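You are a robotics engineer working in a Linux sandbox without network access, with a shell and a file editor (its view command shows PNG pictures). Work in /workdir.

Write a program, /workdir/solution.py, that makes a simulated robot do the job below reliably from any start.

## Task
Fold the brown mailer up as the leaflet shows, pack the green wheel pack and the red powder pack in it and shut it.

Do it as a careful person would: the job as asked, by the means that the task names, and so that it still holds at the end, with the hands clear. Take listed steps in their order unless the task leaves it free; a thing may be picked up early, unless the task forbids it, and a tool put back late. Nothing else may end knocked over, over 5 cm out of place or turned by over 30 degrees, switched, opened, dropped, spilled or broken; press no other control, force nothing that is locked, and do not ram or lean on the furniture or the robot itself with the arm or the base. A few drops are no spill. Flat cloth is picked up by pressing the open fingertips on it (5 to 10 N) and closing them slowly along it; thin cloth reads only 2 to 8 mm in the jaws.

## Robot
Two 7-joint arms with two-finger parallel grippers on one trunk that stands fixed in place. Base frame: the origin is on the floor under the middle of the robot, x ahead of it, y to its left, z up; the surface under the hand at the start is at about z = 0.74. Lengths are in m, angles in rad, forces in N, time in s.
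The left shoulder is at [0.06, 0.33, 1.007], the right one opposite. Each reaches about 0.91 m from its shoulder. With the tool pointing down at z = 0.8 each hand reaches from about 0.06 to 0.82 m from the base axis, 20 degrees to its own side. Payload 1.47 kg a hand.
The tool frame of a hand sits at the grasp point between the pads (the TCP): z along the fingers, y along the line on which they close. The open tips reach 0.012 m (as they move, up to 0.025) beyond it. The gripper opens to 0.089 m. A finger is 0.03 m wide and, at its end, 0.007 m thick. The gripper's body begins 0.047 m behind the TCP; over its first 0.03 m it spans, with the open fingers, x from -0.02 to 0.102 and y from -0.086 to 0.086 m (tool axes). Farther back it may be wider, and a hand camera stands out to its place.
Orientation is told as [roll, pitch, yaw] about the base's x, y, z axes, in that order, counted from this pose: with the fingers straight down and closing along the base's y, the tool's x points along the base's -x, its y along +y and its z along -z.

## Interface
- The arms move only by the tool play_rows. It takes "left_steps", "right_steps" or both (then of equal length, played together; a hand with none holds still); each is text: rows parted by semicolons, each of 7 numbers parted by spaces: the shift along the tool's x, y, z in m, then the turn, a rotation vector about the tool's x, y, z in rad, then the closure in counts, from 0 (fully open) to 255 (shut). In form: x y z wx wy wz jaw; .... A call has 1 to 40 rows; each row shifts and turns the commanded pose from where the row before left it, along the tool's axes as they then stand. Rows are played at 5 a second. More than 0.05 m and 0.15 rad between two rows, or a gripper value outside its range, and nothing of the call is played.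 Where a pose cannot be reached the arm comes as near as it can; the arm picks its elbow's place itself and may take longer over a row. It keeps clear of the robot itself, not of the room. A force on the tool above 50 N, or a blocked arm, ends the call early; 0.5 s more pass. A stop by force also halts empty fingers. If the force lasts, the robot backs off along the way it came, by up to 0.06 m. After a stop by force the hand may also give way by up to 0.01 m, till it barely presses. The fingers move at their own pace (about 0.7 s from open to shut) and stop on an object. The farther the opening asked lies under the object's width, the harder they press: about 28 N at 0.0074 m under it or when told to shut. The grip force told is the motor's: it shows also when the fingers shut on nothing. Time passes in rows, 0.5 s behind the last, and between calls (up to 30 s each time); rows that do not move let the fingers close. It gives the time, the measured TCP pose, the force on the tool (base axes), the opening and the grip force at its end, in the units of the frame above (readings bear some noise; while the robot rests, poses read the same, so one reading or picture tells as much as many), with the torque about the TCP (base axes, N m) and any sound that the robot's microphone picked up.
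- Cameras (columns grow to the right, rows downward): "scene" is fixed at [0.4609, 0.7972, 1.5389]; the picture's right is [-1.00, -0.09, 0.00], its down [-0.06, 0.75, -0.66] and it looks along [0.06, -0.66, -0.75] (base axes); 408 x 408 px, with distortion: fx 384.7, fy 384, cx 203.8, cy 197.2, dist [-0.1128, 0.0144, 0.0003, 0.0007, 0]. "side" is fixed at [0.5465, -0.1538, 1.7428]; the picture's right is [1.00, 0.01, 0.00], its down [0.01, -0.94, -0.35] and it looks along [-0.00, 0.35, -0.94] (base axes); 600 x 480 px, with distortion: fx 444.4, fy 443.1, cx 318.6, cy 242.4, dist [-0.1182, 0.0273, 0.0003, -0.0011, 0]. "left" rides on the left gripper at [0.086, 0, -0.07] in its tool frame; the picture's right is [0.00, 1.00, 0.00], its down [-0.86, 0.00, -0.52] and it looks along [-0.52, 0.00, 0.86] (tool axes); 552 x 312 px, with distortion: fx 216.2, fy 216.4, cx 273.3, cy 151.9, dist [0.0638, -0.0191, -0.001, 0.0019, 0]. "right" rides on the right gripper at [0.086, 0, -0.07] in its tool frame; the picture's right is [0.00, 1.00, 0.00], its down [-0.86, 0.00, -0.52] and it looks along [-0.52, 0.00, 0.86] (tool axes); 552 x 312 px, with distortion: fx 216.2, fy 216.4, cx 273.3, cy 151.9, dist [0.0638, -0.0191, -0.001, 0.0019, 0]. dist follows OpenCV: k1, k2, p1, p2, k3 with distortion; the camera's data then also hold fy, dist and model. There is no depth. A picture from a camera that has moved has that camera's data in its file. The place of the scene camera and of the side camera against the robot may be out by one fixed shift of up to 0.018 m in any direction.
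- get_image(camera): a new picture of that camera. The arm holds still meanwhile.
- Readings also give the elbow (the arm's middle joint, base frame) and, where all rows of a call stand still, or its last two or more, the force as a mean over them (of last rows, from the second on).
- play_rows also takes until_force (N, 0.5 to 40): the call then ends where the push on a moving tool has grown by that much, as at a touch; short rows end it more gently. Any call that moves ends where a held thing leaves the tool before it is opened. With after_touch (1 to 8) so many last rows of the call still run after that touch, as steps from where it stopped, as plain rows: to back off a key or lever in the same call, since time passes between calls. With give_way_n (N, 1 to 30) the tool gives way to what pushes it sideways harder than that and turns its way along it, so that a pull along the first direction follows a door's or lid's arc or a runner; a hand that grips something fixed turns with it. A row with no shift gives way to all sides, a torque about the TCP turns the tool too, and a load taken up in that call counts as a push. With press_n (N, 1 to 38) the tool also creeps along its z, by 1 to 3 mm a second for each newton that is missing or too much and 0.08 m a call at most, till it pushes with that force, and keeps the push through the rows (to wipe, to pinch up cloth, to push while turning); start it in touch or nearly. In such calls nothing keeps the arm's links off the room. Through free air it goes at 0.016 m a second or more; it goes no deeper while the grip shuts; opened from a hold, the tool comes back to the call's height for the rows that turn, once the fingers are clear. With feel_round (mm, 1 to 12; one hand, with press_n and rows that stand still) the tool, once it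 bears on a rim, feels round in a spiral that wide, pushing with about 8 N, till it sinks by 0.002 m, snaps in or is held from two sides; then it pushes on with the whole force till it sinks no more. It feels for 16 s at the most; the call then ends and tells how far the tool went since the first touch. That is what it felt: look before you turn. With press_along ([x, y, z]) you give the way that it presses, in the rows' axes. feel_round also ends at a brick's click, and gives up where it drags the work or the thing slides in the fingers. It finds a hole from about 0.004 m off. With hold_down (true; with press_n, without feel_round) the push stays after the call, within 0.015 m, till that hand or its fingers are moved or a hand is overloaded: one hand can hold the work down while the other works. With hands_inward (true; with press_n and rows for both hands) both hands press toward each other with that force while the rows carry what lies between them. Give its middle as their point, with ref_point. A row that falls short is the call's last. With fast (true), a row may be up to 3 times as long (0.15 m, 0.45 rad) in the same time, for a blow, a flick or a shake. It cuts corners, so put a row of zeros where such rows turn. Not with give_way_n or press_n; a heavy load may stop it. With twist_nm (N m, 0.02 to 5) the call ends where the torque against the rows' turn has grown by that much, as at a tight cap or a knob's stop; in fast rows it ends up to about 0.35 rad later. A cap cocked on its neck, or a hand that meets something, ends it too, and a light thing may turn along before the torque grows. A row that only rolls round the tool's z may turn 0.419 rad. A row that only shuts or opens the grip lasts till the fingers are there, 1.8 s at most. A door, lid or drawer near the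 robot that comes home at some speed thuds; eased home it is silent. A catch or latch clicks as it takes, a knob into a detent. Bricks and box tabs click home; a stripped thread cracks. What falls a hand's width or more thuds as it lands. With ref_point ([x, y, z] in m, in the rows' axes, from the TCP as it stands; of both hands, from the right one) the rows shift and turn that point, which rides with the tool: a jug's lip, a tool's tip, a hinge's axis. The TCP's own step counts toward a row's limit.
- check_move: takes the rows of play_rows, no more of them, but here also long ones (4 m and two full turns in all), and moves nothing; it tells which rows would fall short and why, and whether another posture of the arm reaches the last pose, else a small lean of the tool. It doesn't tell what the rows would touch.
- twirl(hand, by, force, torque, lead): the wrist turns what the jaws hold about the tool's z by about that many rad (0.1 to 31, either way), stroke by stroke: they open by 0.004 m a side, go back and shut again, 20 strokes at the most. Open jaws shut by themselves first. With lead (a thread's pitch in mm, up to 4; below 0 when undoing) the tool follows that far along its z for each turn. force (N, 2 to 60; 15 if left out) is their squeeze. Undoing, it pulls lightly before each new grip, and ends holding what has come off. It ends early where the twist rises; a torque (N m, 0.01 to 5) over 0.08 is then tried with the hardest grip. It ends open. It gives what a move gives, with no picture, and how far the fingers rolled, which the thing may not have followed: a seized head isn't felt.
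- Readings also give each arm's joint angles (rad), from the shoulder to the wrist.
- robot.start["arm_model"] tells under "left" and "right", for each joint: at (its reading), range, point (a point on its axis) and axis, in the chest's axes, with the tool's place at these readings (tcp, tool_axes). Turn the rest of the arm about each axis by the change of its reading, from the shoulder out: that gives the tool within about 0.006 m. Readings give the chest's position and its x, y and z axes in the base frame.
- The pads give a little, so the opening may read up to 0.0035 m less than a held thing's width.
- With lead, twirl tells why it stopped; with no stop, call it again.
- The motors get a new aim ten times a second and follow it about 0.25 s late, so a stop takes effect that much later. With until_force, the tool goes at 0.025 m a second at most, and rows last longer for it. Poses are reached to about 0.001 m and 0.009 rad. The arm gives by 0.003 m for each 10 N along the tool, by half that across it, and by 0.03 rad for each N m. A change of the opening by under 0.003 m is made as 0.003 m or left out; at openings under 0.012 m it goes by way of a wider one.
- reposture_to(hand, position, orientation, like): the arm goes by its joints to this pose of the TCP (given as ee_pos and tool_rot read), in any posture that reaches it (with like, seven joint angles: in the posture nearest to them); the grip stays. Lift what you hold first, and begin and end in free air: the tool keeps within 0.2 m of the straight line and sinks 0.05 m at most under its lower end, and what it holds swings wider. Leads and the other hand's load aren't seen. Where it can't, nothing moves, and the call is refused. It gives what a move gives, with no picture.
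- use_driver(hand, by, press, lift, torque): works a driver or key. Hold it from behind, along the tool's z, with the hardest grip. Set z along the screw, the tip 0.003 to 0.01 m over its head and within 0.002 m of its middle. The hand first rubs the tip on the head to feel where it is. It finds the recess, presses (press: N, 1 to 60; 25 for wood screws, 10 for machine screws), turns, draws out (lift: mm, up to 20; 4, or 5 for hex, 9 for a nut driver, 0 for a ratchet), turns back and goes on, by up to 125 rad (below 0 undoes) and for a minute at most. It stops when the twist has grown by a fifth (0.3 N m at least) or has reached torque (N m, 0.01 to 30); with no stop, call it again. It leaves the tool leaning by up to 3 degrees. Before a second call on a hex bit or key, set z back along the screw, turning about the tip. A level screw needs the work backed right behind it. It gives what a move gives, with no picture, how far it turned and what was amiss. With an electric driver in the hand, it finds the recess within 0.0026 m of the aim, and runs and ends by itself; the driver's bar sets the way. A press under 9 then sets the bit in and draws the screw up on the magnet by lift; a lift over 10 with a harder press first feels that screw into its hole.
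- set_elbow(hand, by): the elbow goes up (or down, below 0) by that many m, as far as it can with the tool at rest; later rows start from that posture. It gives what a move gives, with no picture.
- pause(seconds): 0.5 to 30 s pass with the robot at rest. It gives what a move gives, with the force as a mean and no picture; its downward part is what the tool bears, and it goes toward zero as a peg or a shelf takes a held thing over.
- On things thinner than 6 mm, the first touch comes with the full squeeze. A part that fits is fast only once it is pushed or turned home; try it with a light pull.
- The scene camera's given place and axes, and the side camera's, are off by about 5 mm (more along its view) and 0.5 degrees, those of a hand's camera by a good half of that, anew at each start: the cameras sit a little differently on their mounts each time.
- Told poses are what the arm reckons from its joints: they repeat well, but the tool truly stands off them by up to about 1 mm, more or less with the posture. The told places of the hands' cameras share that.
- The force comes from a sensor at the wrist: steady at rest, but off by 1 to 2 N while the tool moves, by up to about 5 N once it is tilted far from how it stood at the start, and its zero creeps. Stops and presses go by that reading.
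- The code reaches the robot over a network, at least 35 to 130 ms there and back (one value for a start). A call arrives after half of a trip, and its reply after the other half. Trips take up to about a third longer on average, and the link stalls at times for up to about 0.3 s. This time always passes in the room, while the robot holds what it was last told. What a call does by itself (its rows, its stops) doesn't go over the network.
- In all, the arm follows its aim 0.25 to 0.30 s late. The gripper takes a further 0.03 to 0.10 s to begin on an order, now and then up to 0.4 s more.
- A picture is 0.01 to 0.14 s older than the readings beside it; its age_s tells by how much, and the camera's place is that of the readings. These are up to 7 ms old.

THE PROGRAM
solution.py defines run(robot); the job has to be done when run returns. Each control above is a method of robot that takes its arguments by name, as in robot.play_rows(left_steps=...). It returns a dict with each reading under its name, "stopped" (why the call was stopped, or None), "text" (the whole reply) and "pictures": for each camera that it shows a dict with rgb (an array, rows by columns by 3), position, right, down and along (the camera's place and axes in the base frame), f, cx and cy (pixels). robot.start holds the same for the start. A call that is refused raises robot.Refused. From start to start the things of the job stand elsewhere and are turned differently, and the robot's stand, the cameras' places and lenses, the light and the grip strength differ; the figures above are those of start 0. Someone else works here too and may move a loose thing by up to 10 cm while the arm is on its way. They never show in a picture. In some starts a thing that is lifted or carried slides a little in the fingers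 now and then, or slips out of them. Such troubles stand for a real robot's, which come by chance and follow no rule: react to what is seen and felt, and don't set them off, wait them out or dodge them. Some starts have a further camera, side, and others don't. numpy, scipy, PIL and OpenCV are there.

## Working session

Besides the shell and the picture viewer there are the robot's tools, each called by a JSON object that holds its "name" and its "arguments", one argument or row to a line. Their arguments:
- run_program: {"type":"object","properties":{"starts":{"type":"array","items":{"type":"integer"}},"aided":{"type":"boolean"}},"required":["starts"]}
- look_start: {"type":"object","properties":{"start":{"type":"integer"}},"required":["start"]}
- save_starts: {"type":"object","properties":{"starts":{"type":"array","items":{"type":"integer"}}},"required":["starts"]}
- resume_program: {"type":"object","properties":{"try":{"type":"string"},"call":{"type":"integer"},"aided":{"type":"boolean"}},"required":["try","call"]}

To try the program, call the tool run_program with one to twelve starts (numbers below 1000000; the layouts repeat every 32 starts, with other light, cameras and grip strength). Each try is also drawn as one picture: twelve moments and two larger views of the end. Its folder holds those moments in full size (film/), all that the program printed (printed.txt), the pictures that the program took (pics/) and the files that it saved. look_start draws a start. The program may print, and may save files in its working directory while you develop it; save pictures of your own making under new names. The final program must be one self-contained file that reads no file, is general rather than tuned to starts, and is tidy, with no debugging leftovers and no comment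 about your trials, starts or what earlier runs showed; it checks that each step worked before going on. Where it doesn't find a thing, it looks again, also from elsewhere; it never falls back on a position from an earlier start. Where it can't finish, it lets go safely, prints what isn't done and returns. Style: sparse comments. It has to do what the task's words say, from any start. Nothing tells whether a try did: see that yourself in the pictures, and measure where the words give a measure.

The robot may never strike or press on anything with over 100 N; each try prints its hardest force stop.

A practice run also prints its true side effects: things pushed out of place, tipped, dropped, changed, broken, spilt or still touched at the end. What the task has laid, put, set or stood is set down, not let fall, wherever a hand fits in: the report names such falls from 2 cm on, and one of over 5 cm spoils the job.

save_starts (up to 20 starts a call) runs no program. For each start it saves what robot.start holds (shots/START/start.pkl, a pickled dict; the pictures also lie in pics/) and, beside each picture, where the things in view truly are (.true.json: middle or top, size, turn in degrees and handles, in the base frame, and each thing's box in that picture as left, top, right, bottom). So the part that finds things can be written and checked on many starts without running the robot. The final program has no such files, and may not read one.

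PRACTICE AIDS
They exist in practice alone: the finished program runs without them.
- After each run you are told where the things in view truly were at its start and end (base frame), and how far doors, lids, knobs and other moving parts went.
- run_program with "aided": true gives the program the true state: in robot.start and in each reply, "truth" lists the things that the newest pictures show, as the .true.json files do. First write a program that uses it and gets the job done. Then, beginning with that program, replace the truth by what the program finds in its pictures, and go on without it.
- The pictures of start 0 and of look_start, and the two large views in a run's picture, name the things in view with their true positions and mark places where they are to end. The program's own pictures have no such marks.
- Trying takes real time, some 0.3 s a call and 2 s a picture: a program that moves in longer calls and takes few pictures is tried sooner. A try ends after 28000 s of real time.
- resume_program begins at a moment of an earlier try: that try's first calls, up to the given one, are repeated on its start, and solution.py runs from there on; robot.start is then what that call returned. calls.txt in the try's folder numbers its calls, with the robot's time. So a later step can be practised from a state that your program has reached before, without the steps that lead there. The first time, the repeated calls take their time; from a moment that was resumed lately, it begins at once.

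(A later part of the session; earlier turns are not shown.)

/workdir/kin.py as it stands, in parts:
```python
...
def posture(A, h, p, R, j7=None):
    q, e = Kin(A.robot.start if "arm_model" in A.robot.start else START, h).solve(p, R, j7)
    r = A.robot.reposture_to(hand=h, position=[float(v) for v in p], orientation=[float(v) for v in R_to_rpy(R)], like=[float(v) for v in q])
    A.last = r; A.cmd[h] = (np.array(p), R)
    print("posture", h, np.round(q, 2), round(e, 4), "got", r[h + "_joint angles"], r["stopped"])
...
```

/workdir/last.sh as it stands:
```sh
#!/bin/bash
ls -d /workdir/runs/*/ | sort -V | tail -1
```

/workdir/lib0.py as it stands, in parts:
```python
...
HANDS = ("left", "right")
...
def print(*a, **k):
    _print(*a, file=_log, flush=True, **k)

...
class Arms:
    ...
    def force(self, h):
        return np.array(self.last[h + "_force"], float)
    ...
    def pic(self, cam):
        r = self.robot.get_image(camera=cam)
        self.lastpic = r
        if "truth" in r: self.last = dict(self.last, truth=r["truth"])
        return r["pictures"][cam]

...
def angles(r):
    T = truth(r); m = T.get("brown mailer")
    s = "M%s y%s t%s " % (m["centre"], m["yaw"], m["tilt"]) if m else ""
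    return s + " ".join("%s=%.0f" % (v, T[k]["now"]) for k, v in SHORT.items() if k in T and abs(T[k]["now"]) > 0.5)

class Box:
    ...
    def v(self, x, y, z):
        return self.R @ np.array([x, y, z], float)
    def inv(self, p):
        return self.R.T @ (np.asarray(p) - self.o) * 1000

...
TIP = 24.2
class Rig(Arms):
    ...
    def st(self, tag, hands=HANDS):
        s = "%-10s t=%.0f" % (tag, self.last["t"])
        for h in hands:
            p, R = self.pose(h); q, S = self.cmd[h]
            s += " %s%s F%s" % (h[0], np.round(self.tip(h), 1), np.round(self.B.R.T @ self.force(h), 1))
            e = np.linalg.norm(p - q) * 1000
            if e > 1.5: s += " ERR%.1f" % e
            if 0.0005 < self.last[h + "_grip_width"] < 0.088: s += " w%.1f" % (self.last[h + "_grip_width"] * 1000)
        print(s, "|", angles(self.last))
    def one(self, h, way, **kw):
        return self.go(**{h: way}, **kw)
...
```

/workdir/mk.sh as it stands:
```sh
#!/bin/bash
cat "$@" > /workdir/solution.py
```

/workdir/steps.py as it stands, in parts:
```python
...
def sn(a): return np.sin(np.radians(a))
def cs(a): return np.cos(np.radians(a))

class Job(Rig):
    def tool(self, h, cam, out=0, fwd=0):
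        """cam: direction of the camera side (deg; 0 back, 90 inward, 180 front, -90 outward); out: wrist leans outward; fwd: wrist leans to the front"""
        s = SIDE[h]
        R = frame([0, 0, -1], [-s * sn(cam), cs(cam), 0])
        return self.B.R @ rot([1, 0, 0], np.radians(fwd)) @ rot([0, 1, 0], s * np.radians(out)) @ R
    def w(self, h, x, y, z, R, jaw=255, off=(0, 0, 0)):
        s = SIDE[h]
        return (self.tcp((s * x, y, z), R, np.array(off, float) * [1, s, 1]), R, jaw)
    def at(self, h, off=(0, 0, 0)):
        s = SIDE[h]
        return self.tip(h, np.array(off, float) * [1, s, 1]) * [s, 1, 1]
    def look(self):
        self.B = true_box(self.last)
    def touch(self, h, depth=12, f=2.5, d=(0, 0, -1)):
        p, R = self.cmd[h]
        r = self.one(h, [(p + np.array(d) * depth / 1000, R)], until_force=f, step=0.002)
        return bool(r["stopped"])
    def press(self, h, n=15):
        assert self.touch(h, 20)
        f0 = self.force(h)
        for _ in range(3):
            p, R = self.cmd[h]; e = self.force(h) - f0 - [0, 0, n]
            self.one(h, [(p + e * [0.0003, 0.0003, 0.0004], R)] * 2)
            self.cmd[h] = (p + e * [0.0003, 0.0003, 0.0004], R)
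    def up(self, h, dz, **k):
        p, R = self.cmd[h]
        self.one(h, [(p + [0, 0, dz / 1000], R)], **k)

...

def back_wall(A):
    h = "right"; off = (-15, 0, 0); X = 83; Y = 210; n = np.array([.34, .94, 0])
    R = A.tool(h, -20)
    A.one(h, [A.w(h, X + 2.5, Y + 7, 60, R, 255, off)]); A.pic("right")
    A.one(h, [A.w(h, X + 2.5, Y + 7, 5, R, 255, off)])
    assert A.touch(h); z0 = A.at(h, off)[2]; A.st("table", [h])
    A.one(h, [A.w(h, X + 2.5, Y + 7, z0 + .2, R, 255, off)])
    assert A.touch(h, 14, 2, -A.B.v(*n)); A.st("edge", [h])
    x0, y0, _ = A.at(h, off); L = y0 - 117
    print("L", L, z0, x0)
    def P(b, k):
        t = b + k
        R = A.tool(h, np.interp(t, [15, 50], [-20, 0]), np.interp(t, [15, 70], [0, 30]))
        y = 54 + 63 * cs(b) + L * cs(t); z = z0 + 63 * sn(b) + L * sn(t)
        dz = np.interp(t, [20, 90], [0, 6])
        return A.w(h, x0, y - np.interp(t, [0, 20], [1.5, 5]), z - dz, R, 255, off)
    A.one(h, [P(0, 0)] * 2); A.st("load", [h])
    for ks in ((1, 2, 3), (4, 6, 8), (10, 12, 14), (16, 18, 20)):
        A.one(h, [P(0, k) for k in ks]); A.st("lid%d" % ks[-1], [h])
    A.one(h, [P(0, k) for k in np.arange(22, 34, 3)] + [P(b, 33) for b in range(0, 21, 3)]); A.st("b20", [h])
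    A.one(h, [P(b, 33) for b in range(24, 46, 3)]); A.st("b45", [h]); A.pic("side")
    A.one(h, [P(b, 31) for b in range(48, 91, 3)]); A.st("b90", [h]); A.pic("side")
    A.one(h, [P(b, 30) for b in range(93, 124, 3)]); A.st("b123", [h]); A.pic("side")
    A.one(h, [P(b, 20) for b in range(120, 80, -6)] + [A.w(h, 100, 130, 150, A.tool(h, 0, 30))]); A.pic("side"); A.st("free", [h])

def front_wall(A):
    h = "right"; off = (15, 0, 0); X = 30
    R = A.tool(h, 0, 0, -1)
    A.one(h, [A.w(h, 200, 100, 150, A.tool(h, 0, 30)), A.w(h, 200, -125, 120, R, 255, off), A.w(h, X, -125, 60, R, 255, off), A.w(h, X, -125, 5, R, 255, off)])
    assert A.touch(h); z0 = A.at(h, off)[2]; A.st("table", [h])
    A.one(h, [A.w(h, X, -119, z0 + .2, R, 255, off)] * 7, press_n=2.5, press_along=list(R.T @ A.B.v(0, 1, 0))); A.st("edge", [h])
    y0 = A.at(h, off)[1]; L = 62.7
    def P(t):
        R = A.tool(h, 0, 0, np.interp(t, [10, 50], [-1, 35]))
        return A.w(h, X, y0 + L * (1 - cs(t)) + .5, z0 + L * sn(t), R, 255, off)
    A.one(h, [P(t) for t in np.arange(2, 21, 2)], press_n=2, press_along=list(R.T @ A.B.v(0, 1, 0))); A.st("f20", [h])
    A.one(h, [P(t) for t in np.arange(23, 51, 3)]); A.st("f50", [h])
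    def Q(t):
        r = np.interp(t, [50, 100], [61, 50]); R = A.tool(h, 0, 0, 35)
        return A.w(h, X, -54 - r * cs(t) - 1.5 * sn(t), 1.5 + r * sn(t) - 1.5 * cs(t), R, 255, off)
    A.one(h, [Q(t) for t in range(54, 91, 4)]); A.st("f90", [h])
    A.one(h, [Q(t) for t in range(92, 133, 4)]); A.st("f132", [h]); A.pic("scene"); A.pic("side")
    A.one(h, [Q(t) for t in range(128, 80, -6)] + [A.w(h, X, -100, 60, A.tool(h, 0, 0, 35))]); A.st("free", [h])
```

{"name": "resume_program", "arguments": {
  "try": "014_start17",
  "call": 14,
  "aided": true
}}

```text
start 17: the program ran to its end; ended at 62 s after 20 calls; force stops 0; side effects: ml box left inner is still touched; picture: runs/015_start17/film.png
truly, at the start (base frame, m): brown mailer middle [0.545, 0.072, 0.741], turned -84.0 degrees; green wheel pack middle [0.649, 0.382, 0.75], turned 95.0 degrees; brown mailer inside top [0.549, 0.073, 0.743], turned -84.0 degrees; red powder pack middle [0.618, -0.227, 0.749], turned -120.0 degrees; brown mailer right inner wall middle [0.563, -0.111, 0.741], turned to 0.0 degrees (shut 90.0, open 0.0); brown mailer right wall top middle [0.56, -0.077, 0.741], turned to 0.0 degrees (shut 90.0, open 0.0); brown mailer right front ear middle [0.472, -0.039, 0.741], turned to -0.0 degrees (shut 90.0, open 0.0); brown mailer right outer wall middle [0.557, -0.042, 0.741], turned to -0.0 degrees (shut 90.0, open 0.0); brown mailer right back ear middle [0.639, -0.023, 0.741], turned to 0.0 degrees (shut 90.0, open 0.0); brown mailer front wall middle [0.461, 0.064, 0.741], turned to 0.0 degrees (shut 90.0, open 0.0); brown mailer right lid wing middle [0.724, -0.006, 0.741], turned to 0.0 degrees (shut 90.0, open 0.0); brown mailer back wall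 middle [0.631, 0.081, 0.741], turned to -0.0 degrees (shut 90.0, open 0.0); brown mailer lid middle [0.714, 0.089, 0.741], turned to -0.0 degrees (shut 90.0, open 0.0); brown mailer left front ear middle [0.452, 0.167, 0.741], turned to -0.0 degrees (shut 90.0, open 0.0); brown mailer left outer wall middle [0.534, 0.187, 0.741], turned to -0.0 degrees (shut 90.0, open 0.0)
truly, at the end (base frame, m): brown mailer middle [0.482, -0.002, 0.742], turned -88.0 degrees; green wheel pack middle [0.649, 0.382, 0.75], turned 95.0 degrees; brown mailer inside top [0.486, -0.002, 0.743], turned -88.0 degrees; red powder pack middle [0.618, -0.227, 0.749], turned -120.0 degrees; brown mailer left inner wall middle [0.477, 0.182, 0.742], turned to 0.0 degrees (shut 90.0, open 0.0); brown mailer left wall top middle [0.478, 0.148, 0.742], turned to -0.0 degrees (shut 90.0, open 0.0); brown mailer left outer wall middle [0.478, 0.113, 0.742], turned to -0.0 degrees (shut 90.0, open 0.0); brown mailer left back ear middle [0.563, 0.104, 0.742], turned to 0.0 degrees (shut 90.0, open 0.0); brown mailer left front ear middle [0.395, 0.099, 0.742], turned to 0.0 degrees (shut 90.0, open 0.0); brown mailer right lid wing middle [0.654, -0.093, 0.742], turned to 0.0 degrees (shut 90.0, open 0.0); brown mailer right back ear middle [0.568, -0.103, 0.742], turned to 0.0 degrees (shut 90.0, open 0.0); brown mailer left lid wing middle [0.649, 0.098, 0.742], turned to 0.1 degrees (shut 90.0, open 0.0); brown mailer lid middle [0.651, 0.003, 0.741], turned to 0.0 degrees (shut 90.0, open 0.0); brown mailer back wall middle [0.567, 0.0, 0.742], turned to -0.0 degrees (shut 90.0, open 0.0); brown mailer front wall middle [0.396, -0.004, 0.741], turned to -0.1 degrees (shut 90.0, open 0.0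); brown mailer right outer wall middle [0.485, -0.117, 0.742], turned to -0.0 degrees (shut 90.0, open 0.0)
truly, parts that move: brown mailer right inner wall turns from 90 (shut) to 0 (open) degrees: 0 at the start, 0 to 0 on the way, -0 at the end; brown mailer right wall top turns from 90 (shut) to 0 (open) degrees: 0 at the start, 0 to 0 on the way, 0 at the end; brown mailer right front ear turns from 90 (shut) to 0 (open) degrees: -0 at the start, -0.1 to -0 on the way, 0 at the end; brown mailer right outer wall turns from 90 (shut) to 0 (open) degrees: -0 at the start, -0 to -0 on the way, -0 at the end; brown mailer right back ear turns from 90 (shut) to 0 (open) degrees: 0 at the start, 0 to 0 on the way, 0 at the end; brown mailer front wall turns from 90 (shut) to 0 (open) degrees: 0 at the start, -0.1 to 0 on the way, -0.1 at the end; brown mailer right lid wing turns from 90 (shut) to 0 (open) degrees: 0 at the start, 0 to 0 on the way, 0 at the end; brown mailer back wall turns from 90 (shut) to 0 (open) degrees: -0 at the start, -0 to -0 on the way, -0 at the end
```

```bash
cd /workdir; cut -c1-220 $(./last.sh)log.txt
```

```text
table      t=38 r[ 91.3 231.1   0.5] F[0.3 0.2 0.3] | M[0.485, -0.003, 0.742] y-87.0 t0 
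edge       t=40 r[ 88.2 223.7   0.8] F[-0.2 -0.1  0.1] | M[0.482, -0.002, 0.742] y-88.0 t0 
L 92.59460598078095 0.500000000000056 82.95818394378335
load       t=41 r[ 87.8 222.6   0.4] F[0.3 0.8 2.1] | M[0.482, -0.002, 0.742] y-88.0 t0 
lid3       t=43 r[ 87.2 221.8   5.3] F[ 0.3 -0.  -0.1] | M[0.481, -0.002, 0.742] y-88.0 t0 
lid8       t=44 r[ 88.3 219.8  13. ] F[ 0.4 -0.2 -0.1] | M[0.481, -0.002, 0.742] y-88.0 t0 
lid14      t=45 r[ 87.3 216.9  22.3] F[ 0.6  0.1 -0.3] | M[0.481, -0.002, 0.742] y-88.0 t0 
lid20      t=47 r[ 87.3 213.8  31.6] F[ 0.3 -0.2  0. ] | M[0.481, -0.002, 0.742] y-88.0 t0 
b20        t=50 r[ 83.2 182.4  89. ] F[-0.1 -0.6  0.5] | M[0.481, -0.002, 0.742] y-88.0 t0 
b45        t=52 r[ 83.1 127.8 130.5] F[ 0.2 -0.   0.8] | M[0.481, -0.002, 0.742] y-88.0 t0 
b90        t=56 r[ 83.3  15.6 136.6] F[ 0.1 -0.2  0.8] | M[0.481, -0.002, 0.742] y-88.0 t0 
b123       t=59 r[ 82.8 -52.6  89.5] F[ 0.6 -0.1  0.6] | M[0.482, -0.002, 0.742] y-88.0 t0 
free       t=62 r[100.4 130.4 150. ] F[-0.1 -0.7  0.4] | M[0.482, -0.002, 0.742] y-88.0 t0 
```

```bash
cd /workdir; python3 - <<'EOF'
s=open('steps.py').read()
a=s.index('def back_wall('); b=s.index('def front_wall')
new='''def hold_floor(A, h, x, y, out, fwd, n=20):
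    R = A.tool(h, -90, out, fwd)
    A.one(h, [A.w(h, x, y, 100, R), A.w(h, x, y, 12, R)])
    A.press(h, n); A.st("hold", [h]); A.look()

def load(A, h, d, n=5):
    """push along d (base) till the force is about n"""
    f0 = A.force(h); step = 0.004
    for _ in range(8):
        p, R = A.cmd[h]
        A.one(h, [(p + d * step, R)], step=0.002); A.cmd[h] = (p + d * step, R)
        f = -(A.force(h) - f0) @ d; A.st("load %.1f" % f, [h])
        if f > n - 1: return True
        step = 0.0018 if f < 1 else (n - f) / 2500
    return False

def back_wall(A):
    h = "right"; off = (-15, 0, 0); X = 83; Y = 210; n = np.array([.34, .94, 0])
    R = A.tool(h, -20)
    A.one(h, [A.w(h, X + 1.7, Y + 5, 60, R, 255, off)]); A.pic("right")
    A.one(h, [A.w(h, X + 1.7, Y + 5, 5, R, 255, off)])
    assert A.touch(h); z0 = A.at(h, off)[2] + .4; A.st("table", [h])
    A.one(h, [A.w(h, X + 1.7, Y + 5, z0, R, 255, off)])
    assert load(A, h, -A.B.v(*n))
    p, R = A.cmd[h]; x0, y0, _ = A.B.inv(p + R @ np.array([-15, 0, TIP]) / 1000); L = A.at(h, off)[1] - 117; y0 -= L + 117
    print("L", L, z0, x0, y0)
    def P(b, k):
        t = b + k
        R = A.tool(h, np.interp(t, [15, 50], [-20, 0]), np.interp(t, [15, 70], [0, 30]))
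        y = 54 + 63 * cs(b) + L * cs(t); z = z0 + 63 * sn(b) + L * sn(t)
        dz = np.interp(t, [20, 90], [0, 6])
        return A.w(h, x0, y + y0 - np.interp(t, [0, 20], [0, 2]), z - dz, R, 255, off)
    for ks in ((1, 2, 3), (4, 6, 8), (10, 12, 14), (16, 18, 20)):
        A.one(h, [P(0, k) for k in ks]); A.st("lid%d" % ks[-1], [h])
    A.one(h, [P(0, k) for k in np.arange(22, 34, 3)] + [P(b, 33) for b in range(0, 21, 3)]); A.st("b20", [h])
    A.one(h, [P(b, 33) for b in range(24, 46, 3)]); A.st("b45", [h]); A.pic("side")
    A.one(h, [P(b, 31) for b in range(48, 76, 3)]); A.st("b75", [h]); A.pic("side")
    A.one(h, [P(b, 30) for b in range(78, 91, 3)]); A.st("b90", [h]); A.pic("side")
    A.one(h, [P(90 - 2 * i, 30 - 1.5 * i) for i in range(0, 26, 2)]); A.pic("side"); A.st("free", [h])

'''
open('steps.py','w').write(s[:a]+new+s[b:])
EOF
cat > exp/e8.py <<'EOF'
def run(robot):
    A = Job(robot); A.look()
    R = A.tool("left", -90, 15, 25)
    posture(A, "left", A.w("left", 100, -25, 120, R)[0], R)
    hold_floor(A, "left", 10, -30, 15, 25)
    back_wall(A)
EOF
./mk.sh lib0.py kin.py steps.py exp/e8.py
```

```text
(no output)
```

{"name": "resume_program", "arguments": {
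  "try": "014_start17",
  "call": 8,
  "aided": true
}}

```text
start 17: the program ran to its end; ended at 62 s after 28 calls; force stops 0; side effects: ml box is still touched; picture: runs/016_start17/film.png
truly, at the start (base frame, m): brown mailer middle [0.545, 0.072, 0.741], turned -84.0 degrees; green wheel pack middle [0.649, 0.382, 0.75], turned 95.0 degrees; brown mailer inside top [0.549, 0.073, 0.743], turned -84.0 degrees; red powder pack middle [0.618, -0.227, 0.749], turned -120.0 degrees; brown mailer right inner wall middle [0.563, -0.111, 0.741], turned to 0.0 degrees (shut 90.0, open 0.0); brown mailer right wall top middle [0.56, -0.077, 0.741], turned to 0.0 degrees (shut 90.0, open 0.0); brown mailer right front ear middle [0.472, -0.039, 0.741], turned to -0.0 degrees (shut 90.0, open 0.0); brown mailer right outer wall middle [0.557, -0.042, 0.741], turned to -0.0 degrees (shut 90.0, open 0.0); brown mailer right back ear middle [0.639, -0.023, 0.741], turned to 0.0 degrees (shut 90.0, open 0.0); brown mailer front wall middle [0.461, 0.064, 0.741], turned to 0.0 degrees (shut 90.0, open 0.0); brown mailer right lid wing middle [0.724, -0.006, 0.741], turned to 0.0 degrees (shut 90.0, open 0.0); brown mailer back wall middle [0.631, 0.081, 0.741], turned to -0.0 degrees (shut 90.0, open 0.0); brown mailer lid middle [0.714, 0.089, 0.741], turned to -0.0 degrees (shut 90.0, open 0.0); brown mailer left front ear middle [0.452, 0.167, 0.741], turned to -0.0 degrees (shut 90.0, open 0.0); brown mailer left outer wall middle [0.534, 0.187, 0.741], turned to -0.0 degrees (shut 90.0, open 0.0)
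truly, at the end (base frame, m): brown mailer middle [0.48, -0.002, 0.741], turned -88.0 degrees; green wheel pack middle [0.649, 0.382, 0.75], turned 95.0 degrees; brown mailer inside top [0.484, -0.002, 0.743], turned -88.0 degrees; red powder pack middle [0.618, -0.227, 0.749], turned -120.0 degrees; brown mailer front wall middle [0.395, -0.005, 0.742], turned to 0.1 degrees (shut 90.0, open 0.0); brown mailer left front ear middle [0.393, 0.099, 0.742], turned to 0.0 degrees (shut 90.0, open 0.0); brown mailer left outer wall middle [0.476, 0.113, 0.741], turned to 0.0 degrees (shut 90.0, open 0.0); brown mailer right lid wing middle [0.653, -0.091, 0.742], turned to 1.1 degrees (shut 90.0, open 0.0); brown mailer back wall middle [0.566, 0.001, 0.741], turned to -0.0 degrees (shut 90.0, open 0.0); brown mailer right front ear middle [0.4, -0.109, 0.742], turned to 0.0 degrees (shut 90.0, open 0.0); brown mailer right outer wall middle [0.485, -0.117, 0.741], turned to 0.0 degrees (shut 90.0, open 0.0); brown mailer left wall top middle [0.475, 0.148, 0.742], turned to 0.0 degrees (shut 90.0, open 0.0); brown mailer lid middle [0.65, 0.004, 0.742], turned to 0.0 degrees (shut 90.0, open 0.0); brown mailer left back ear middle [0.561, 0.105, 0.742], turned to 0.0 degrees (shut 90.0, open 0.0); brown mailer tuck flap middle [0.73, 0.007, 0.742], turned to -0.0 degrees (shut 90.0, open 0.0); brown mailer right back ear middle [0.568, -0.103, 0.742], turned to 0.0 degrees (shut 90.0, open 0.0)
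truly, parts that move: brown mailer right inner wall turns from 90 (shut) to 0 (open) degrees: 0 at the start, 0 to 0 on the way, -0 at the end; brown mailer right wall top turns from 90 (shut) to 0 (open) degrees: 0 at the start, 0 to 0 on the way, 0 at the end; brown mailer right front ear turns from 90 (shut) to 0 (open) degrees: -0 at the start, -0.1 to -0 on the way, 0 at the end; brown mailer right outer wall turns from 90 (shut) to 0 (open) degrees: -0 at the start, -0 to -0 on the way, 0 at the end; brown mailer right back ear turns from 90 (shut) to 0 (open) degrees: 0 at the start, 0 to 0 on the way, 0 at the end; brown mailer front wall turns from 90 (shut) to 0 (open) degrees: 0 at the start, -0.1 to 0.1 on the way, 0.1 at the end; brown mailer right lid wing turns from 90 (shut) to 0 (open) degrees: 0 at the start, 0 to 1.2 on the way, 1.1 at the end; brown mailer back wall turns from 90 (shut) to 0 (open) degrees: -0 at the start, -0 to 5.3 on the way, -0 at the end
```

```bash
cd /workdir; cut -c1-220 $(./last.sh)log.txt
```

```text
posture left [ 0.53 -0.14  0.    2.71 -0.04  0.08  2.12] 0.0 got [0.525, -0.147, 0.005, 2.709, -0.037, 0.07, 2.121] None
hold       t=31 l[ -9.9 -29.1   6.8] F[-2.6 -2.1 20.3] ERR11.0 | M[0.485, -0.003, 0.741] y-87.0 t0 
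table      t=37 r[ 89.7 228.5   0.5] F[ 0.3 -0.2  0.8] | M[0.485, -0.003, 0.741] y-87.0 t0 
load 1.2   t=40 r[ 89.4 226.2   0.5] F[1.1 0.6 2.5] | M[0.485, -0.003, 0.741] y-87.0 t0 
load 3.1   t=41 r[ 88.9 225.2   0.5] F[0.9 2.8 1.9] ERR1.6 | M[0.485, -0.003, 0.741] y-87.0 t0 
load 3.7   t=42 r[ 89.  225.    0.5] F[1.  3.3 1.7] ERR2.2 | M[0.485, -0.003, 0.741] y-87.0 t0 
load 4.5   t=43 r[ 89.  224.7   0.5] F[1.7 3.9 1.5] ERR2.4 | M[0.485, -0.003, 0.741] y-88.0 t0 
L 93.58875347968225 0.9000483999839655 82.39101162648157 -1.972427218233321
lid3       t=44 r[ 89.5 222.8   3.1] F[ 1.4  2.7 -0.4] ERR3.4 | M[0.483, -0.003, 0.741] y-88.0 t0 B=1
lid8       t=45 r[ 88.8 222.2  11.6] F[ 1.7  2.6 -0.3] ERR2.9 | M[0.483, -0.002, 0.741] y-88.0 t0 B=3 LID=2 rw=1
lid14      t=46 r[ 89.3 219.9  21.6] F[ 1.8  3.5 -0.4] ERR2.9 | M[0.482, -0.002, 0.742] y-88.0 t0 B=5 LID=4 rw=1
lid20      t=48 r[ 86.7 214.9  30.7] F[ 0.2 -0.2  0.1] | M[0.48, -0.002, 0.741] y-88.0 t0 rw=1
b20        t=51 r[ 83.  184.1  90.2] F[0.  0.1 0.5] | M[0.48, -0.002, 0.741] y-88.0 t0 rw=1
b45        t=53 r[ 82.4 129.8 130.9] F[ 0.4 -0.1  0.3] | M[0.48, -0.002, 0.741] y-88.0 t0 rw=1
b75        t=56 r[ 82.9  55.6 145.8] F[-0.  -0.4  0.4] | M[0.48, -0.002, 0.741] y-88.0 t0 
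b90        t=58 r[ 82.5  18.7 139.1] F[ 0.1 -0.3  0.8] | M[0.48, -0.002, 0.741] y-88.0 t0 
free       t=62 r[ 83.8 187.6  95.7] F[-0.1 -0.1  0.2] | M[0.48, -0.002, 0.741] y-88.0 t0 rw=1
```

```bash
cd /workdir
cat > exp/e9.py <<'EOF'
def tipz(g): return -30 + np.sqrt(55 ** 2 - (g / 2 - 9.3) ** 2)
def jaw_of(g): return int(round(255 * (1 - g / 88.8)))
def run(robot):
    A = Job(robot); A.look()
    R = A.tool("left", -90, 10)
    posture(A, "left", A.w("left", 100, 30, 120, R)[0], R)
    hold_floor(A, "left", 60, 35, 10, 0, 25)
    h = "right"; Y = 80; L = 51.5; H = 80
    def trial(tag, cam, g, a0, a1, n, dz, top=30):
        A.look()
        off = (15, 0, 0) if cam == 90 else (0, g / 2 if g else -6, tipz(g) - TIP)
        j = jaw_of(g)
        R = A.tool(h, cam, a0)
        A.one(h, [A.w(h, H + L + 5, Y, 50, R, j, off)]); A.pic("right")
        A.one(h, [A.w(h, H + L + 5, Y, 5, R, j, off)])
        assert A.touch(h); z0 = A.at(h, off)[2] + dz; print(tag, "z0", z0)
        A.one(h, [A.w(h, H + L + 1, Y, z0, R, j, off)] * 6, press_n=n, press_along=list(R.T @ A.B.v(-1, 0, 0)))
        x0 = A.at(h, off)[0]; A.st("edge %.1f" % x0, [h])
        def P(t, d=0):
            R = A.tool(h, cam, np.interp(t, [3, 25], [a0, a1]))
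            return A.w(h, x0 - L * (1 - cs(t)) - d, Y, z0 + L * sn(t), R, j, off)
        for ts in (np.arange(1, 8, 1.5), np.arange(9, 18, 2), np.arange(19, top + 1, 2)):
            A.one(h, [P(t, 0.7) for t in ts], press_n=n, press_along=list(A.cmd[h][1].T @ A.B.v(-cs(ts[2]), 0, -sn(ts[2]))))
            A.st("t%.0f %s" % (ts[-1], np.round(A.at(h, off), 1)), [h])
        p, R = A.cmd[h]
        A.one(h, [(p + [0, 0, -0.002 * i], R) for i in (1, 2, 3)]); A.st("lower", [h])
        A.one(h, [(p + [0, 0, -0.006] + A.B.v(0.04, 0, 0), R)], step=0.01)
        A.up(h, 40)
    trial("pad", 0, 60, 5, 25, 3, 0.0)
    trial("pad1.5", 0, 60, 5, 25, 1.5, 0.0)
    trial("broad", 0, 0, 0, 25, 3, 0.0)
    trial("narrow", 90, 0, 0, 25, 3, 0.0)
    trial("narrow-flat", 90, 0, -1, -1, 3, 0.0)
EOF
./mk.sh lib0.py kin.py steps.py exp/e9.py
```

```text
(no output)
```

{"name": "resume_program", "arguments": {
  "try": "014_start17",
  "call": 8,
  "aided": true
}}

```text
start 17: the program ran to its end; ended at 109 s after 61 calls; force stops 0; side effects: ml box is still touched; picture: runs/017_start17/film.png
truly, at the start (base frame, m): brown mailer middle [0.545, 0.072, 0.741], turned -84.0 degrees; green wheel pack middle [0.649, 0.382, 0.75], turned 95.0 degrees; brown mailer inside top [0.549, 0.073, 0.743], turned -84.0 degrees; red powder pack middle [0.618, -0.227, 0.749], turned -120.0 degrees; brown mailer right inner wall middle [0.563, -0.111, 0.741], turned to 0.0 degrees (shut 90.0, open 0.0); brown mailer right wall top middle [0.56, -0.077, 0.741], turned to 0.0 degrees (shut 90.0, open 0.0); brown mailer right front ear middle [0.472, -0.039, 0.741], turned to -0.0 degrees (shut 90.0, open 0.0); brown mailer right outer wall middle [0.557, -0.042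, 0.741], turned to -0.0 degrees (shut 90.0, open 0.0); brown mailer right back ear middle [0.639, -0.023, 0.741], turned to 0.0 degrees (shut 90.0, open 0.0); brown mailer front wall middle [0.461, 0.064, 0.741], turned to 0.0 degrees (shut 90.0, open 0.0); brown mailer right lid wing middle [0.724, -0.006, 0.741], turned to 0.0 degrees (shut 90.0, open 0.0); brown mailer back wall middle [0.631, 0.081, 0.741], turned to -0.0 degrees (shut 90.0, open 0.0); brown mailer lid middle [0.714, 0.089, 0.741], turned to -0.0 degrees (shut 90.0, open 0.0); brown mailer left front ear middle [0.452, 0.167, 0.741], turned to -0.0 degrees (shut 90.0, open 0.0); brown mailer left outer wall middle [0.534, 0.187, 0.741], turned to -0.0 degrees (shut 90.0, open 0.0)
truly, at the end (base frame, m): brown mailer middle [0.484, 0.02, 0.741], turned -86.0 degrees; green wheel pack middle [0.649, 0.382, 0.75], turned 95.0 degrees; brown mailer inside top [0.488, 0.02, 0.743], turned -86.0 degrees; red powder pack middle [0.618, -0.227, 0.749], turned -120.0 degrees; brown mailer back wall middle [0.569, 0.026, 0.741], turned to 0.0 degrees (shut 90.0, open 0.0); brown mailer left back ear middle [0.56, 0.13, 0.742], turned to 0.0 degrees (shut 90.0, open 0.0); brown mailer left outer wall middle [0.475, 0.135, 0.741], turned to 0.0 degrees (shut 90.0, open 0.0); brown mailer right back ear middle [0.575, -0.077, 0.742], turned to 1.0 degrees (shut 90.0, open 0.0); brown mailer right inner wall middle [0.497, -0.164, 0.742], turned to -0.0 degrees (shut 90.0, open 0.0); brown mailer right wall top middle [0.494, -0.129, 0.742], turned to 0.0 degrees (shut 90.0, open 0.0); brown mailer left wall top middle [0.473, 0.17, 0.742], turned to 0.0 degrees (shut 90.0, open 0.0); brown mailer right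 outer wall middle [0.492, -0.095, 0.742], turned to 0.0 degrees (shut 90.0, open 0.0); brown mailer front wall middle [0.399, 0.014, 0.741], turned to -0.0 degrees (shut 90.0, open 0.0); brown mailer lid middle [0.653, 0.032, 0.741], turned to -0.0 degrees (shut 90.0, open 0.0); brown mailer left front ear middle [0.392, 0.117, 0.742], turned to 0.0 degrees (shut 90.0, open 0.0); brown mailer right lid wing middle [0.66, -0.063, 0.742], turned to 0.0 degrees (shut 90.0, open 0.0)
truly, parts that move: brown mailer right inner wall turns from 90 (shut) to 0 (open) degrees: 0 at the start, 0 to 0 on the way, -0 at the end; brown mailer right wall top turns from 90 (shut) to 0 (open) degrees: 0 at the start, 0 to 0 on the way, 0 at the end; brown mailer right front ear turns from 90 (shut) to 0 (open) degrees: -0 at the start, -0 to -0 on the way, 0 at the end; brown mailer right outer wall turns from 90 (shut) to 0 (open) degrees: -0 at the start, -0 to -0 on the way, 0 at the end; brown mailer right back ear turns from 90 (shut) to 0 (open) degrees: 0 at the start, 0 to 1.2 on the way, 1 at the end; brown mailer front wall turns from 90 (shut) to 0 (open) degrees: 0 at the start, -0.1 to 0 on the way, -0 at the end; brown mailer right lid wing turns from 90 (shut) to 0 (open) degrees: 0 at the start, 0 to 0 on the way, 0 at the end; brown mailer back wall turns from 90 (shut) to 0 (open) degrees: -0 at the start, -0 to -0 on the way, 0 at the end
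```

```bash
cd /workdir; cut -c1-220 $(./last.sh)log.txt
```

```text
posture left [0.41 0.16 0.   2.12 0.22 0.8  1.88] 0.0 got [0.447, 0.166, -0.031, 2.115, 0.222, 0.798, 1.88] None
hold       t=30 l[-59.2  36.5   5.2] F[-1.5 -4.5 22.7] ERR15.0 | M[0.485, -0.003, 0.741] y-88.0 t0 
pad z0 0.744665119819854
edge 127.5 t=37 r[97.3 80.2  0.4] F[1.5 0.4 0.4] w60.5 | M[0.485, -0.001, 0.741] y-88.0 t0 
t7 [123.   80.1   6.5] t=39 r[92.8 80.   7.9] F[-0.  -0.3  0.3] w60.5 | M[0.485, 0.001, 0.741] y-87.0 t0 rbe=1
t17 [117.9  80.   14.4] t=40 r[88.3 80.  20.3] F[-0.3 -0.4  0.6] w60.5 | M[0.485, 0.001, 0.741] y-87.0 t0 rbe=1
t29 [113.9  79.7  23.4] t=42 r[85.3 79.7 33.2] F[-0.  -0.2  0.4] w60.5 | M[0.485, 0.001, 0.741] y-87.0 t0 rbe=1
lower      t=44 r[85.3 80.3 27.5] F[ 0.2 -0.2  0.7] w60.5 | M[0.485, 0.001, 0.741] y-87.0 t0 rbe=1
pad1.5 z0 0.8605504649660255
edge 129.5 t=52 r[99.4 79.9 -0. ] F[ 0.5 -0.   0.1] w60.5 | M[0.485, 0.001, 0.741] y-87.0 t0 rbe=1
t7 [126.5  80.    7.2] t=54 r[96.3 80.   8.5] F[ 0.3 -0.2  0.1] w60.5 | M[0.485, 0.003, 0.741] y-87.0 t0 rbe=1
t17 [122.9  80.2  15.1] t=56 r[93.3 80.2 21.3] F[-0.  -0.6  0.3] w60.5 | M[0.485, 0.003, 0.741] y-87.0 t0 rbe=1
t29 [119.   79.6  24.9] t=58 r[90.4 79.7 34.6] F[-0.  -0.1  0.4] w60.5 | M[0.485, 0.003, 0.741] y-87.0 t0 rbe=1
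lower      t=59 r[90.7 79.9 29.5] F[-0.3 -0.3  0.6] w60.5 | M[0.485, 0.003, 0.741] y-87.0 t0 rbe=1
broad z0 0.516168363822178
edge 126.7 t=68 r[132.7  79.5   0.7] F[ 0.5 -0.2  0.1] | M[0.485, 0.006, 0.741] y-87.0 t0 
t7 [120.1  80.2   6.4] t=69 r[126.1  80.2   6. ] F[-0.  -0.1  0.7] | M[0.485, 0.006, 0.741] y-87.0 t0 
t17 [117.   79.7  14.7] t=71 r[122.7  79.7  13. ] F[ 0.1 -0.4  0.5] | M[0.485, 0.006, 0.741] y-87.0 t0 
t29 [112.1  79.6  23.2] t=73 r[117.6  79.6  20.7] F[0.  0.  0.2] | M[0.485, 0.006, 0.741] y-87.0 t0 
lower      t=74 r[117.1  80.   13.9] F[-0.2  0.   0.5] | M[0.485, 0.006, 0.741] y-87.0 t0 
narrow z0 0.3000483999838765
edge 125.6 t=84 r[140.6  79.8   0.5] F[ 0.6 -0.3  0. ] | M[0.484, 0.01, 0.742] y-87.0 t0 
t7 [119.3  80.    5.9] t=86 r[134.2  80.    4.8] F[ 0.1 -0.2  0.1] | M[0.484, 0.013, 0.741] y-86.0 t0 
t17 [115.9  80.1  15. ] t=88 r[130.3  80.1  10.8] F[-0.4 -0.2  0.5] | M[0.484, 0.013, 0.741] y-86.0 t0 
t29 [110.6  79.4  22.5] t=90 r[124.2  79.4  16.2] F[ 0.1 -0.3  0.4] | M[0.484, 0.013, 0.741] y-86.0 t0 
lower      t=91 r[123.8  79.4  10.6] F[-0.2 -0.2  0.4] | M[0.484, 0.013, 0.741] y-86.0 t0 
narrow-flat z0 0.4485574910966239
edge 125.4 t=100 r[140.4  80.2   0.8] F[ 0.6  0.2 -0.1] | M[0.484, 0.017, 0.741] y-86.0 t0 
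t7 [119.7  80.8   6.2] t=102 r[134.7  80.8   6.5] F[ 0.   0.1 -0.5] | M[0.484, 0.02, 0.741] y-86.0 t0 rbe=1
t17 [115.9  80.3  14.3] t=103 r[130.9  80.3  14.6] F[0.1 0.2 0.2] | M[0.484, 0.02, 0.741] y-86.0 t0 rbe=1
t29 [110.8  79.   22.2] t=105 r[125.8  79.   22.5] F[ 0.3 -0.2  0.1] | M[0.484, 0.02, 0.741] y-86.0 t0 rbe=1
lower      t=106 r[126.2  79.   16.7] F[-0.3 -0.1  0.2] | M[0.484, 0.02, 0.741] y-86.0 t0 rbe=1
```

```bash
cd /workdir; python3 - <<'EOF'
s=open('lib0.py').read()
s=s.replace('''        print(s, "|", angles(self.last))''','''        if len(hands) == 1: s += " oF%s" % np.round(self.B.R.T @ self.force(HANDS[hands[0] == "left"]), 1)
        print(s, "|", angles(self.last))''')
open('lib0.py','w').write(s)
EOF
cat > exp/e10.py <<'EOF'
def run(robot):
    A = Job(robot); A.look()
    h = "right"; Y = 80; L = 51.5; H = 80; off = (15, 0, 0)
    R = A.tool(h, 90, 0)
    A.st("start", [h])
    A.one(h, [A.w(h, H + L + 5, Y, 50, R, 255, off)]); A.st("moved", [h])
    A.one(h, [A.w(h, H + L + 5, Y, 5, R, 255, off)]); A.st("low", [h])
    assert A.touch(h); z0 = A.at(h, off)[2]; A.st("touch", [h])
    for x in (3, 1, 0, -1, -2, -3, -4, -5):
        w = A.w(h, H + L + x, Y, z0 + .5, R, 255, off)
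        A.one(h, [w]); A.cmd[h] = w[:2]; A.st("x%d" % x, [h])
    A.last = robot.pause(seconds=3); A.st("pause", [h])
EOF
./mk.sh lib0.py kin.py steps.py exp/e10.py; head -14 runs/017_start17/calls.txt | tail -8
```

```text
7 19.5 s play_rows
8 21.1 s play_rows
9 23.7 s reposture_to
10 25.4 s play_rows
11 27.1 s play_rows
12 28.3 s play_rows
13 29.4 s play_rows
14 30.5 s play_rows
```

{"name": "resume_program", "arguments": {
  "try": "017_start17",
  "call": 14,
  "aided": true
}}

```text
start 17: the program ran to its end; ended at 47 s after 12 calls; force stops 0; side effects: ml box is still touched; picture: runs/018_start17/film.png
truly, at the start (base frame, m): brown mailer middle [0.545, 0.072, 0.741], turned -84.0 degrees; green wheel pack middle [0.649, 0.382, 0.75], turned 95.0 degrees; brown mailer inside top [0.549, 0.073, 0.743], turned -84.0 degrees; red powder pack middle [0.618, -0.227, 0.749], turned -120.0 degrees; brown mailer right inner wall middle [0.563, -0.111, 0.741], turned to 0.0 degrees (shut 90.0, open 0.0); brown mailer right wall top middle [0.56, -0.077, 0.741], turned to 0.0 degrees (shut 90.0, open 0.0); brown mailer right front ear middle [0.472, -0.039, 0.741], turned to -0.0 degrees (shut 90.0, open 0.0); brown mailer right outer wall middle [0.557, -0.042, 0.741], turned to -0.0 degrees (shut 90.0, open 0.0); brown mailer right back ear middle [0.639, -0.023, 0.741], turned to 0.0 degrees (shut 90.0, open 0.0); brown mailer front wall middle [0.461, 0.064, 0.741], turned to 0.0 degrees (shut 90.0, open 0.0); brown mailer right lid wing middle [0.724, -0.006, 0.741], turned to 0.0 degrees (shut 90.0, open 0.0); brown mailer back wall middle [0.631, 0.081, 0.741], turned to -0.0 degrees (shut 90.0, open 0.0); brown mailer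 lid middle [0.714, 0.089, 0.741], turned to -0.0 degrees (shut 90.0, open 0.0); brown mailer left front ear middle [0.452, 0.167, 0.741], turned to -0.0 degrees (shut 90.0, open 0.0); brown mailer left outer wall middle [0.534, 0.187, 0.741], turned to -0.0 degrees (shut 90.0, open 0.0)
truly, at the end (base frame, m): brown mailer middle [0.485, 0.0, 0.741], turned -87.0 degrees; green wheel pack middle [0.649, 0.382, 0.75], turned 95.0 degrees; brown mailer inside top [0.489, 0.0, 0.743], turned -87.0 degrees; red powder pack middle [0.618, -0.227, 0.749], turned -120.0 degrees; brown mailer right back ear middle [0.574, -0.099, 0.741], turned to -0.0 degrees (shut 90.0, open 0.0); brown mailer left back ear middle [0.564, 0.108, 0.742], turned to 0.1 degrees (shut 90.0, open 0.0); brown mailer left outer wall middle [0.48, 0.115, 0.742], turned to 0.0 degrees (shut 90.0, open 0.0); brown mailer back wall middle [0.571, 0.004, 0.741], turned to 0.0 degrees (shut 90.0, open 0.0); brown mailer right wall top middle [0.492, -0.149, 0.742], turned to 0.0 degrees (shut 90.0, open 0.0); brown mailer right outer wall middle [0.491, -0.115, 0.742], turned to 0.0 degrees (shut 90.0, open 0.0); brown mailer right inner wall middle [0.494, -0.184, 0.742], turned to -0.0 degrees (shut 90.0, open 0.0); brown mailer left wall top middle [0.478, 0.15, 0.742], turned to 0.0 degrees (shut 90.0, open 0.0); brown mailer right lid wing middle [0.659, -0.087, 0.742], turned to 0.0 degrees (shut 90.0, open 0.0); brown mailer left front ear middle [0.396, 0.1, 0.742], turned to 0.0 degrees (shut 90.0, open 0.0); brown mailer left inner wall middle [0.476, 0.184, 0.742], turned to 0.0 degrees (shut 90.0, open 0.0); brown mailer front wall middle [0.4, -0.004, 0.741], turned to -0.0 degrees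 (shut 90.0, open 0.0)
truly, parts that move: brown mailer right inner wall turns from 90 (shut) to 0 (open) degrees: 0 at the start, 0 to 0 on the way, -0 at the end; brown mailer right wall top turns from 90 (shut) to 0 (open) degrees: 0 at the start, 0 to 0 on the way, 0 at the end; brown mailer right front ear turns from 90 (shut) to 0 (open) degrees: -0 at the start, -0 to -0 on the way, 0 at the end; brown mailer right outer wall turns from 90 (shut) to 0 (open) degrees: -0 at the start, -0 to -0 on the way, 0 at the end; brown mailer right back ear turns from 90 (shut) to 0 (open) degrees: 0 at the start, 0 to 0.1 on the way, -0 at the end; brown mailer front wall turns from 90 (shut) to 0 (open) degrees: 0 at the start, -0.1 to 0 on the way, -0 at the end; brown mailer right lid wing turns from 90 (shut) to 0 (open) degrees: 0 at the start, 0 to 0 on the way, 0 at the end; brown mailer back wall turns from 90 (shut) to 0 (open) degrees: -0 at the start, -0 to -0 on the way, 0 at the end
```

```bash
cd /workdir; cut -c1-220 $(./last.sh)log.txt
```

```text
start      t=30 r[136.6 -87.4 120.1] F[ 0.1 -0.   0. ] oF[-1.5 -4.5 22.7] | M[0.485, -0.003, 0.741] y-88.0 t0 
moved      t=34 r[151.2  80.1  48.9] F[ 0.2 -0.1  0.2] oF[-1.6 -4.4 23.4] | M[0.485, -0.003, 0.741] y-88.0 t0 
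low        t=35 r[151.8  79.5   4.6] F[ 0.3 -0.   0.4] oF[-1.7 -4.3 22.7] | M[0.485, -0.003, 0.741] y-88.0 t0 
touch      t=36 r[152.   79.7   0.3] F[0.3 0.1 0.4] oF[-0.2 -0.5  1.8] | M[0.485, -0.003, 0.742] y-88.0 t0 
x3         t=37 r[149.1  80.5   0.6] F[0.5 0.3 0.4] oF[-0.6 -0.5  1.6] | M[0.486, -0.003, 0.741] y-88.0 t0 
x1         t=38 r[146.7  80.3   0.4] F[ 0.3 -0.   0.1] oF[-0.1 -0.2  1.6] | M[0.486, -0.003, 0.741] y-88.0 t0 
x0         t=39 r[146.9  80.3   0.4] F[ 0.3 -0.1  0.1] oF[-0.5 -0.1  1.8] | M[0.486, -0.003, 0.741] y-88.0 t0 
x-1        t=40 r[145.4  80.5   0.6] F[ 0.3 -0.2  0.1] oF[-0.1 -0.3  1.9] | M[0.486, -0.003, 0.741] y-88.0 t0 
x-2        t=41 r[144.9  80.9   0.4] F[ 1.6 -0.3  0.7] oF[-0.3 -0.2  1.7] | M[0.486, -0.003, 0.741] y-87.0 t0 
x-3        t=42 r[144.5  80.6   0.5] F[2.4 0.4 0.3] oF[-0.7 -0.2  2.2] | M[0.486, -0.003, 0.741] y-88.0 t0 
x-4        t=42 r[142.7  80.4   0.6] F[2.4 0.3 0.2] oF[-0.8 -0.3  1.8] | M[0.485, -0.001, 0.742] y-87.0 t0 
x-5        t=43 r[141.3  80.5   0.8] F[1.6 0.3 0.3] oF[-0.2  0.1  1.6] | M[0.485, 0.0, 0.741] y-87.0 t0 
pause      t=47 r[141.3  80.5   0.7] F[ 0.1 -0.   0.1] oF[-0.  -0.2  1.7] | M[0.485, 0.0, 0.741] y-87.0 t0 
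```

```bash
cd /workdir
python3 - <<'EOF'
s=open('steps.py').read()
a=s.index('    def press('); b=s.index('    def up(')
new='''    def press(self, h, n=15):
        assert self.touch(h, 20)
        R = self.cmd[h][1]
        self.one(h, [self.cmd[h]] * 7, press_n=n, press_along=list(R.T @ [0, 0, -1]), hold_down=True)
'''
open('steps.py','w').write(s[:a]+new+s[b:])
s=open('exp/e9.py').read()
s=s.replace('hold_floor(A, "left", 60, 35, 10, 0, 25)','hold_floor(A, "left", 60, 35, 10, 0, 18)')
open('exp/e9.py','w').write(s)
EOF
./mk.sh lib0.py kin.py steps.py exp/e9.py
```

```text
(no output)
```

{"name": "resume_program", "arguments": {
  "try": "014_start17",
  "call": 8,
  "aided": true
}}

```text
start 17: the program ran to its end; ended at 109 s after 59 calls; force stops 0; side effects: ml box is still touched; picture: runs/019_start17/film.png
truly, at the start (base frame, m): brown mailer middle [0.545, 0.072, 0.741], turned -84.0 degrees; green wheel pack middle [0.649, 0.382, 0.75], turned 95.0 degrees; brown mailer inside top [0.549, 0.073, 0.743], turned -84.0 degrees; red powder pack middle [0.618, -0.227, 0.749], turned -120.0 degrees; brown mailer right inner wall middle [0.563, -0.111, 0.741], turned to 0.0 degrees (shut 90.0, open 0.0); brown mailer right wall top middle [0.56, -0.077, 0.741], turned to 0.0 degrees (shut 90.0, open 0.0); brown mailer right front ear middle [0.472, -0.039, 0.741], turned to -0.0 degrees (shut 90.0, open 0.0); brown mailer right outer wall middle [0.557, -0.042, 0.741], turned to -0.0 degrees (shut 90.0, open 0.0); brown mailer right back ear middle [0.639, -0.023, 0.741], turned to 0.0 degrees (shut 90.0, open 0.0); brown mailer front wall middle [0.461, 0.064, 0.741], turned to 0.0 degrees (shut 90.0, open 0.0);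 brown mailer right lid wing middle [0.724, -0.006, 0.741], turned to 0.0 degrees (shut 90.0, open 0.0); brown mailer back wall middle [0.631, 0.081, 0.741], turned to -0.0 degrees (shut 90.0, open 0.0); brown mailer lid middle [0.714, 0.089, 0.741], turned to -0.0 degrees (shut 90.0, open 0.0); brown mailer left front ear middle [0.452, 0.167, 0.741], turned to -0.0 degrees (shut 90.0, open 0.0); brown mailer left outer wall middle [0.534, 0.187, 0.741], turned to -0.0 degrees (shut 90.0, open 0.0)
truly, at the end (base frame, m): brown mailer middle [0.489, -0.004, 0.741], turned -86.0 degrees; green wheel pack middle [0.649, 0.382, 0.75], turned 95.0 degrees; brown mailer inside top [0.493, -0.004, 0.743], turned -86.0 degrees; red powder pack middle [0.618, -0.227, 0.749], turned -120.0 degrees; brown mailer left back ear middle [0.566, 0.105, 0.742], turned to 0.1 degrees (shut 90.0, open 0.0); brown mailer left outer wall middle [0.482, 0.11, 0.742], turned to 0.1 degrees (shut 90.0, open 0.0); brown mailer back wall middle [0.575, 0.001, 0.741], turned to 0.0 degrees (shut 90.0, open 0.0); brown mailer left wall top middle [0.479, 0.145, 0.742], turned to 0.0 degrees (shut 90.0, open 0.0); brown mailer right back ear middle [0.58, -0.101, 0.749], turned to 19.3 degrees (shut 90.0, open 0.0); brown mailer right inner wall middle [0.501, -0.188, 0.742], turned to -0.0 degrees (shut 90.0, open 0.0); brown mailer right wall top middle [0.499, -0.154, 0.742], turned to -0.0 degrees (shut 90.0, open 0.0); brown mailer right outer wall middle [0.497, -0.119, 0.742], turned to -0.0 degrees (shut 90.0, open 0.0); brown mailer left inner wall middle [0.477, 0.179, 0.742], turned to -0.0 degrees (shut 90.0, open 0.0); brown mailer left front ear middle [0.398, 0.094, 0.742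], turned to 0.1 degrees (shut 90.0, open 0.0); brown mailer front wall middle [0.404, -0.01, 0.742], turned to -0.0 degrees (shut 90.0, open 0.0); brown mailer left lid wing middle [0.652, 0.102, 0.742], turned to 0.1 degrees (shut 90.0, open 0.0)
truly, parts that move: brown mailer right inner wall turns from 90 (shut) to 0 (open) degrees: 0 at the start, 0 to 0 on the way, -0 at the end; brown mailer right wall top turns from 90 (shut) to 0 (open) degrees: 0 at the start, 0 to 0 on the way, -0 at the end; brown mailer right front ear turns from 90 (shut) to 0 (open) degrees: -0 at the start, -0 to -0 on the way, 0 at the end; brown mailer right outer wall turns from 90 (shut) to 0 (open) degrees: -0 at the start, -0 to -0 on the way, -0 at the end; brown mailer right back ear turns from 90 (shut) to 0 (open) degrees: 0 at the start, 0 to 42.7 on the way, 19.3 at the end; brown mailer front wall turns from 90 (shut) to 0 (open) degrees: 0 at the start, -0.1 to 0 on the way, -0 at the end; brown mailer right lid wing turns from 90 (shut) to 0 (open) degrees: 0 at the start, 0 to 0 on the way, 0 at the end; brown mailer back wall turns from 90 (shut) to 0 (open) degrees: -0 at the start, -0 to -0 on the way, 0 at the end
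```

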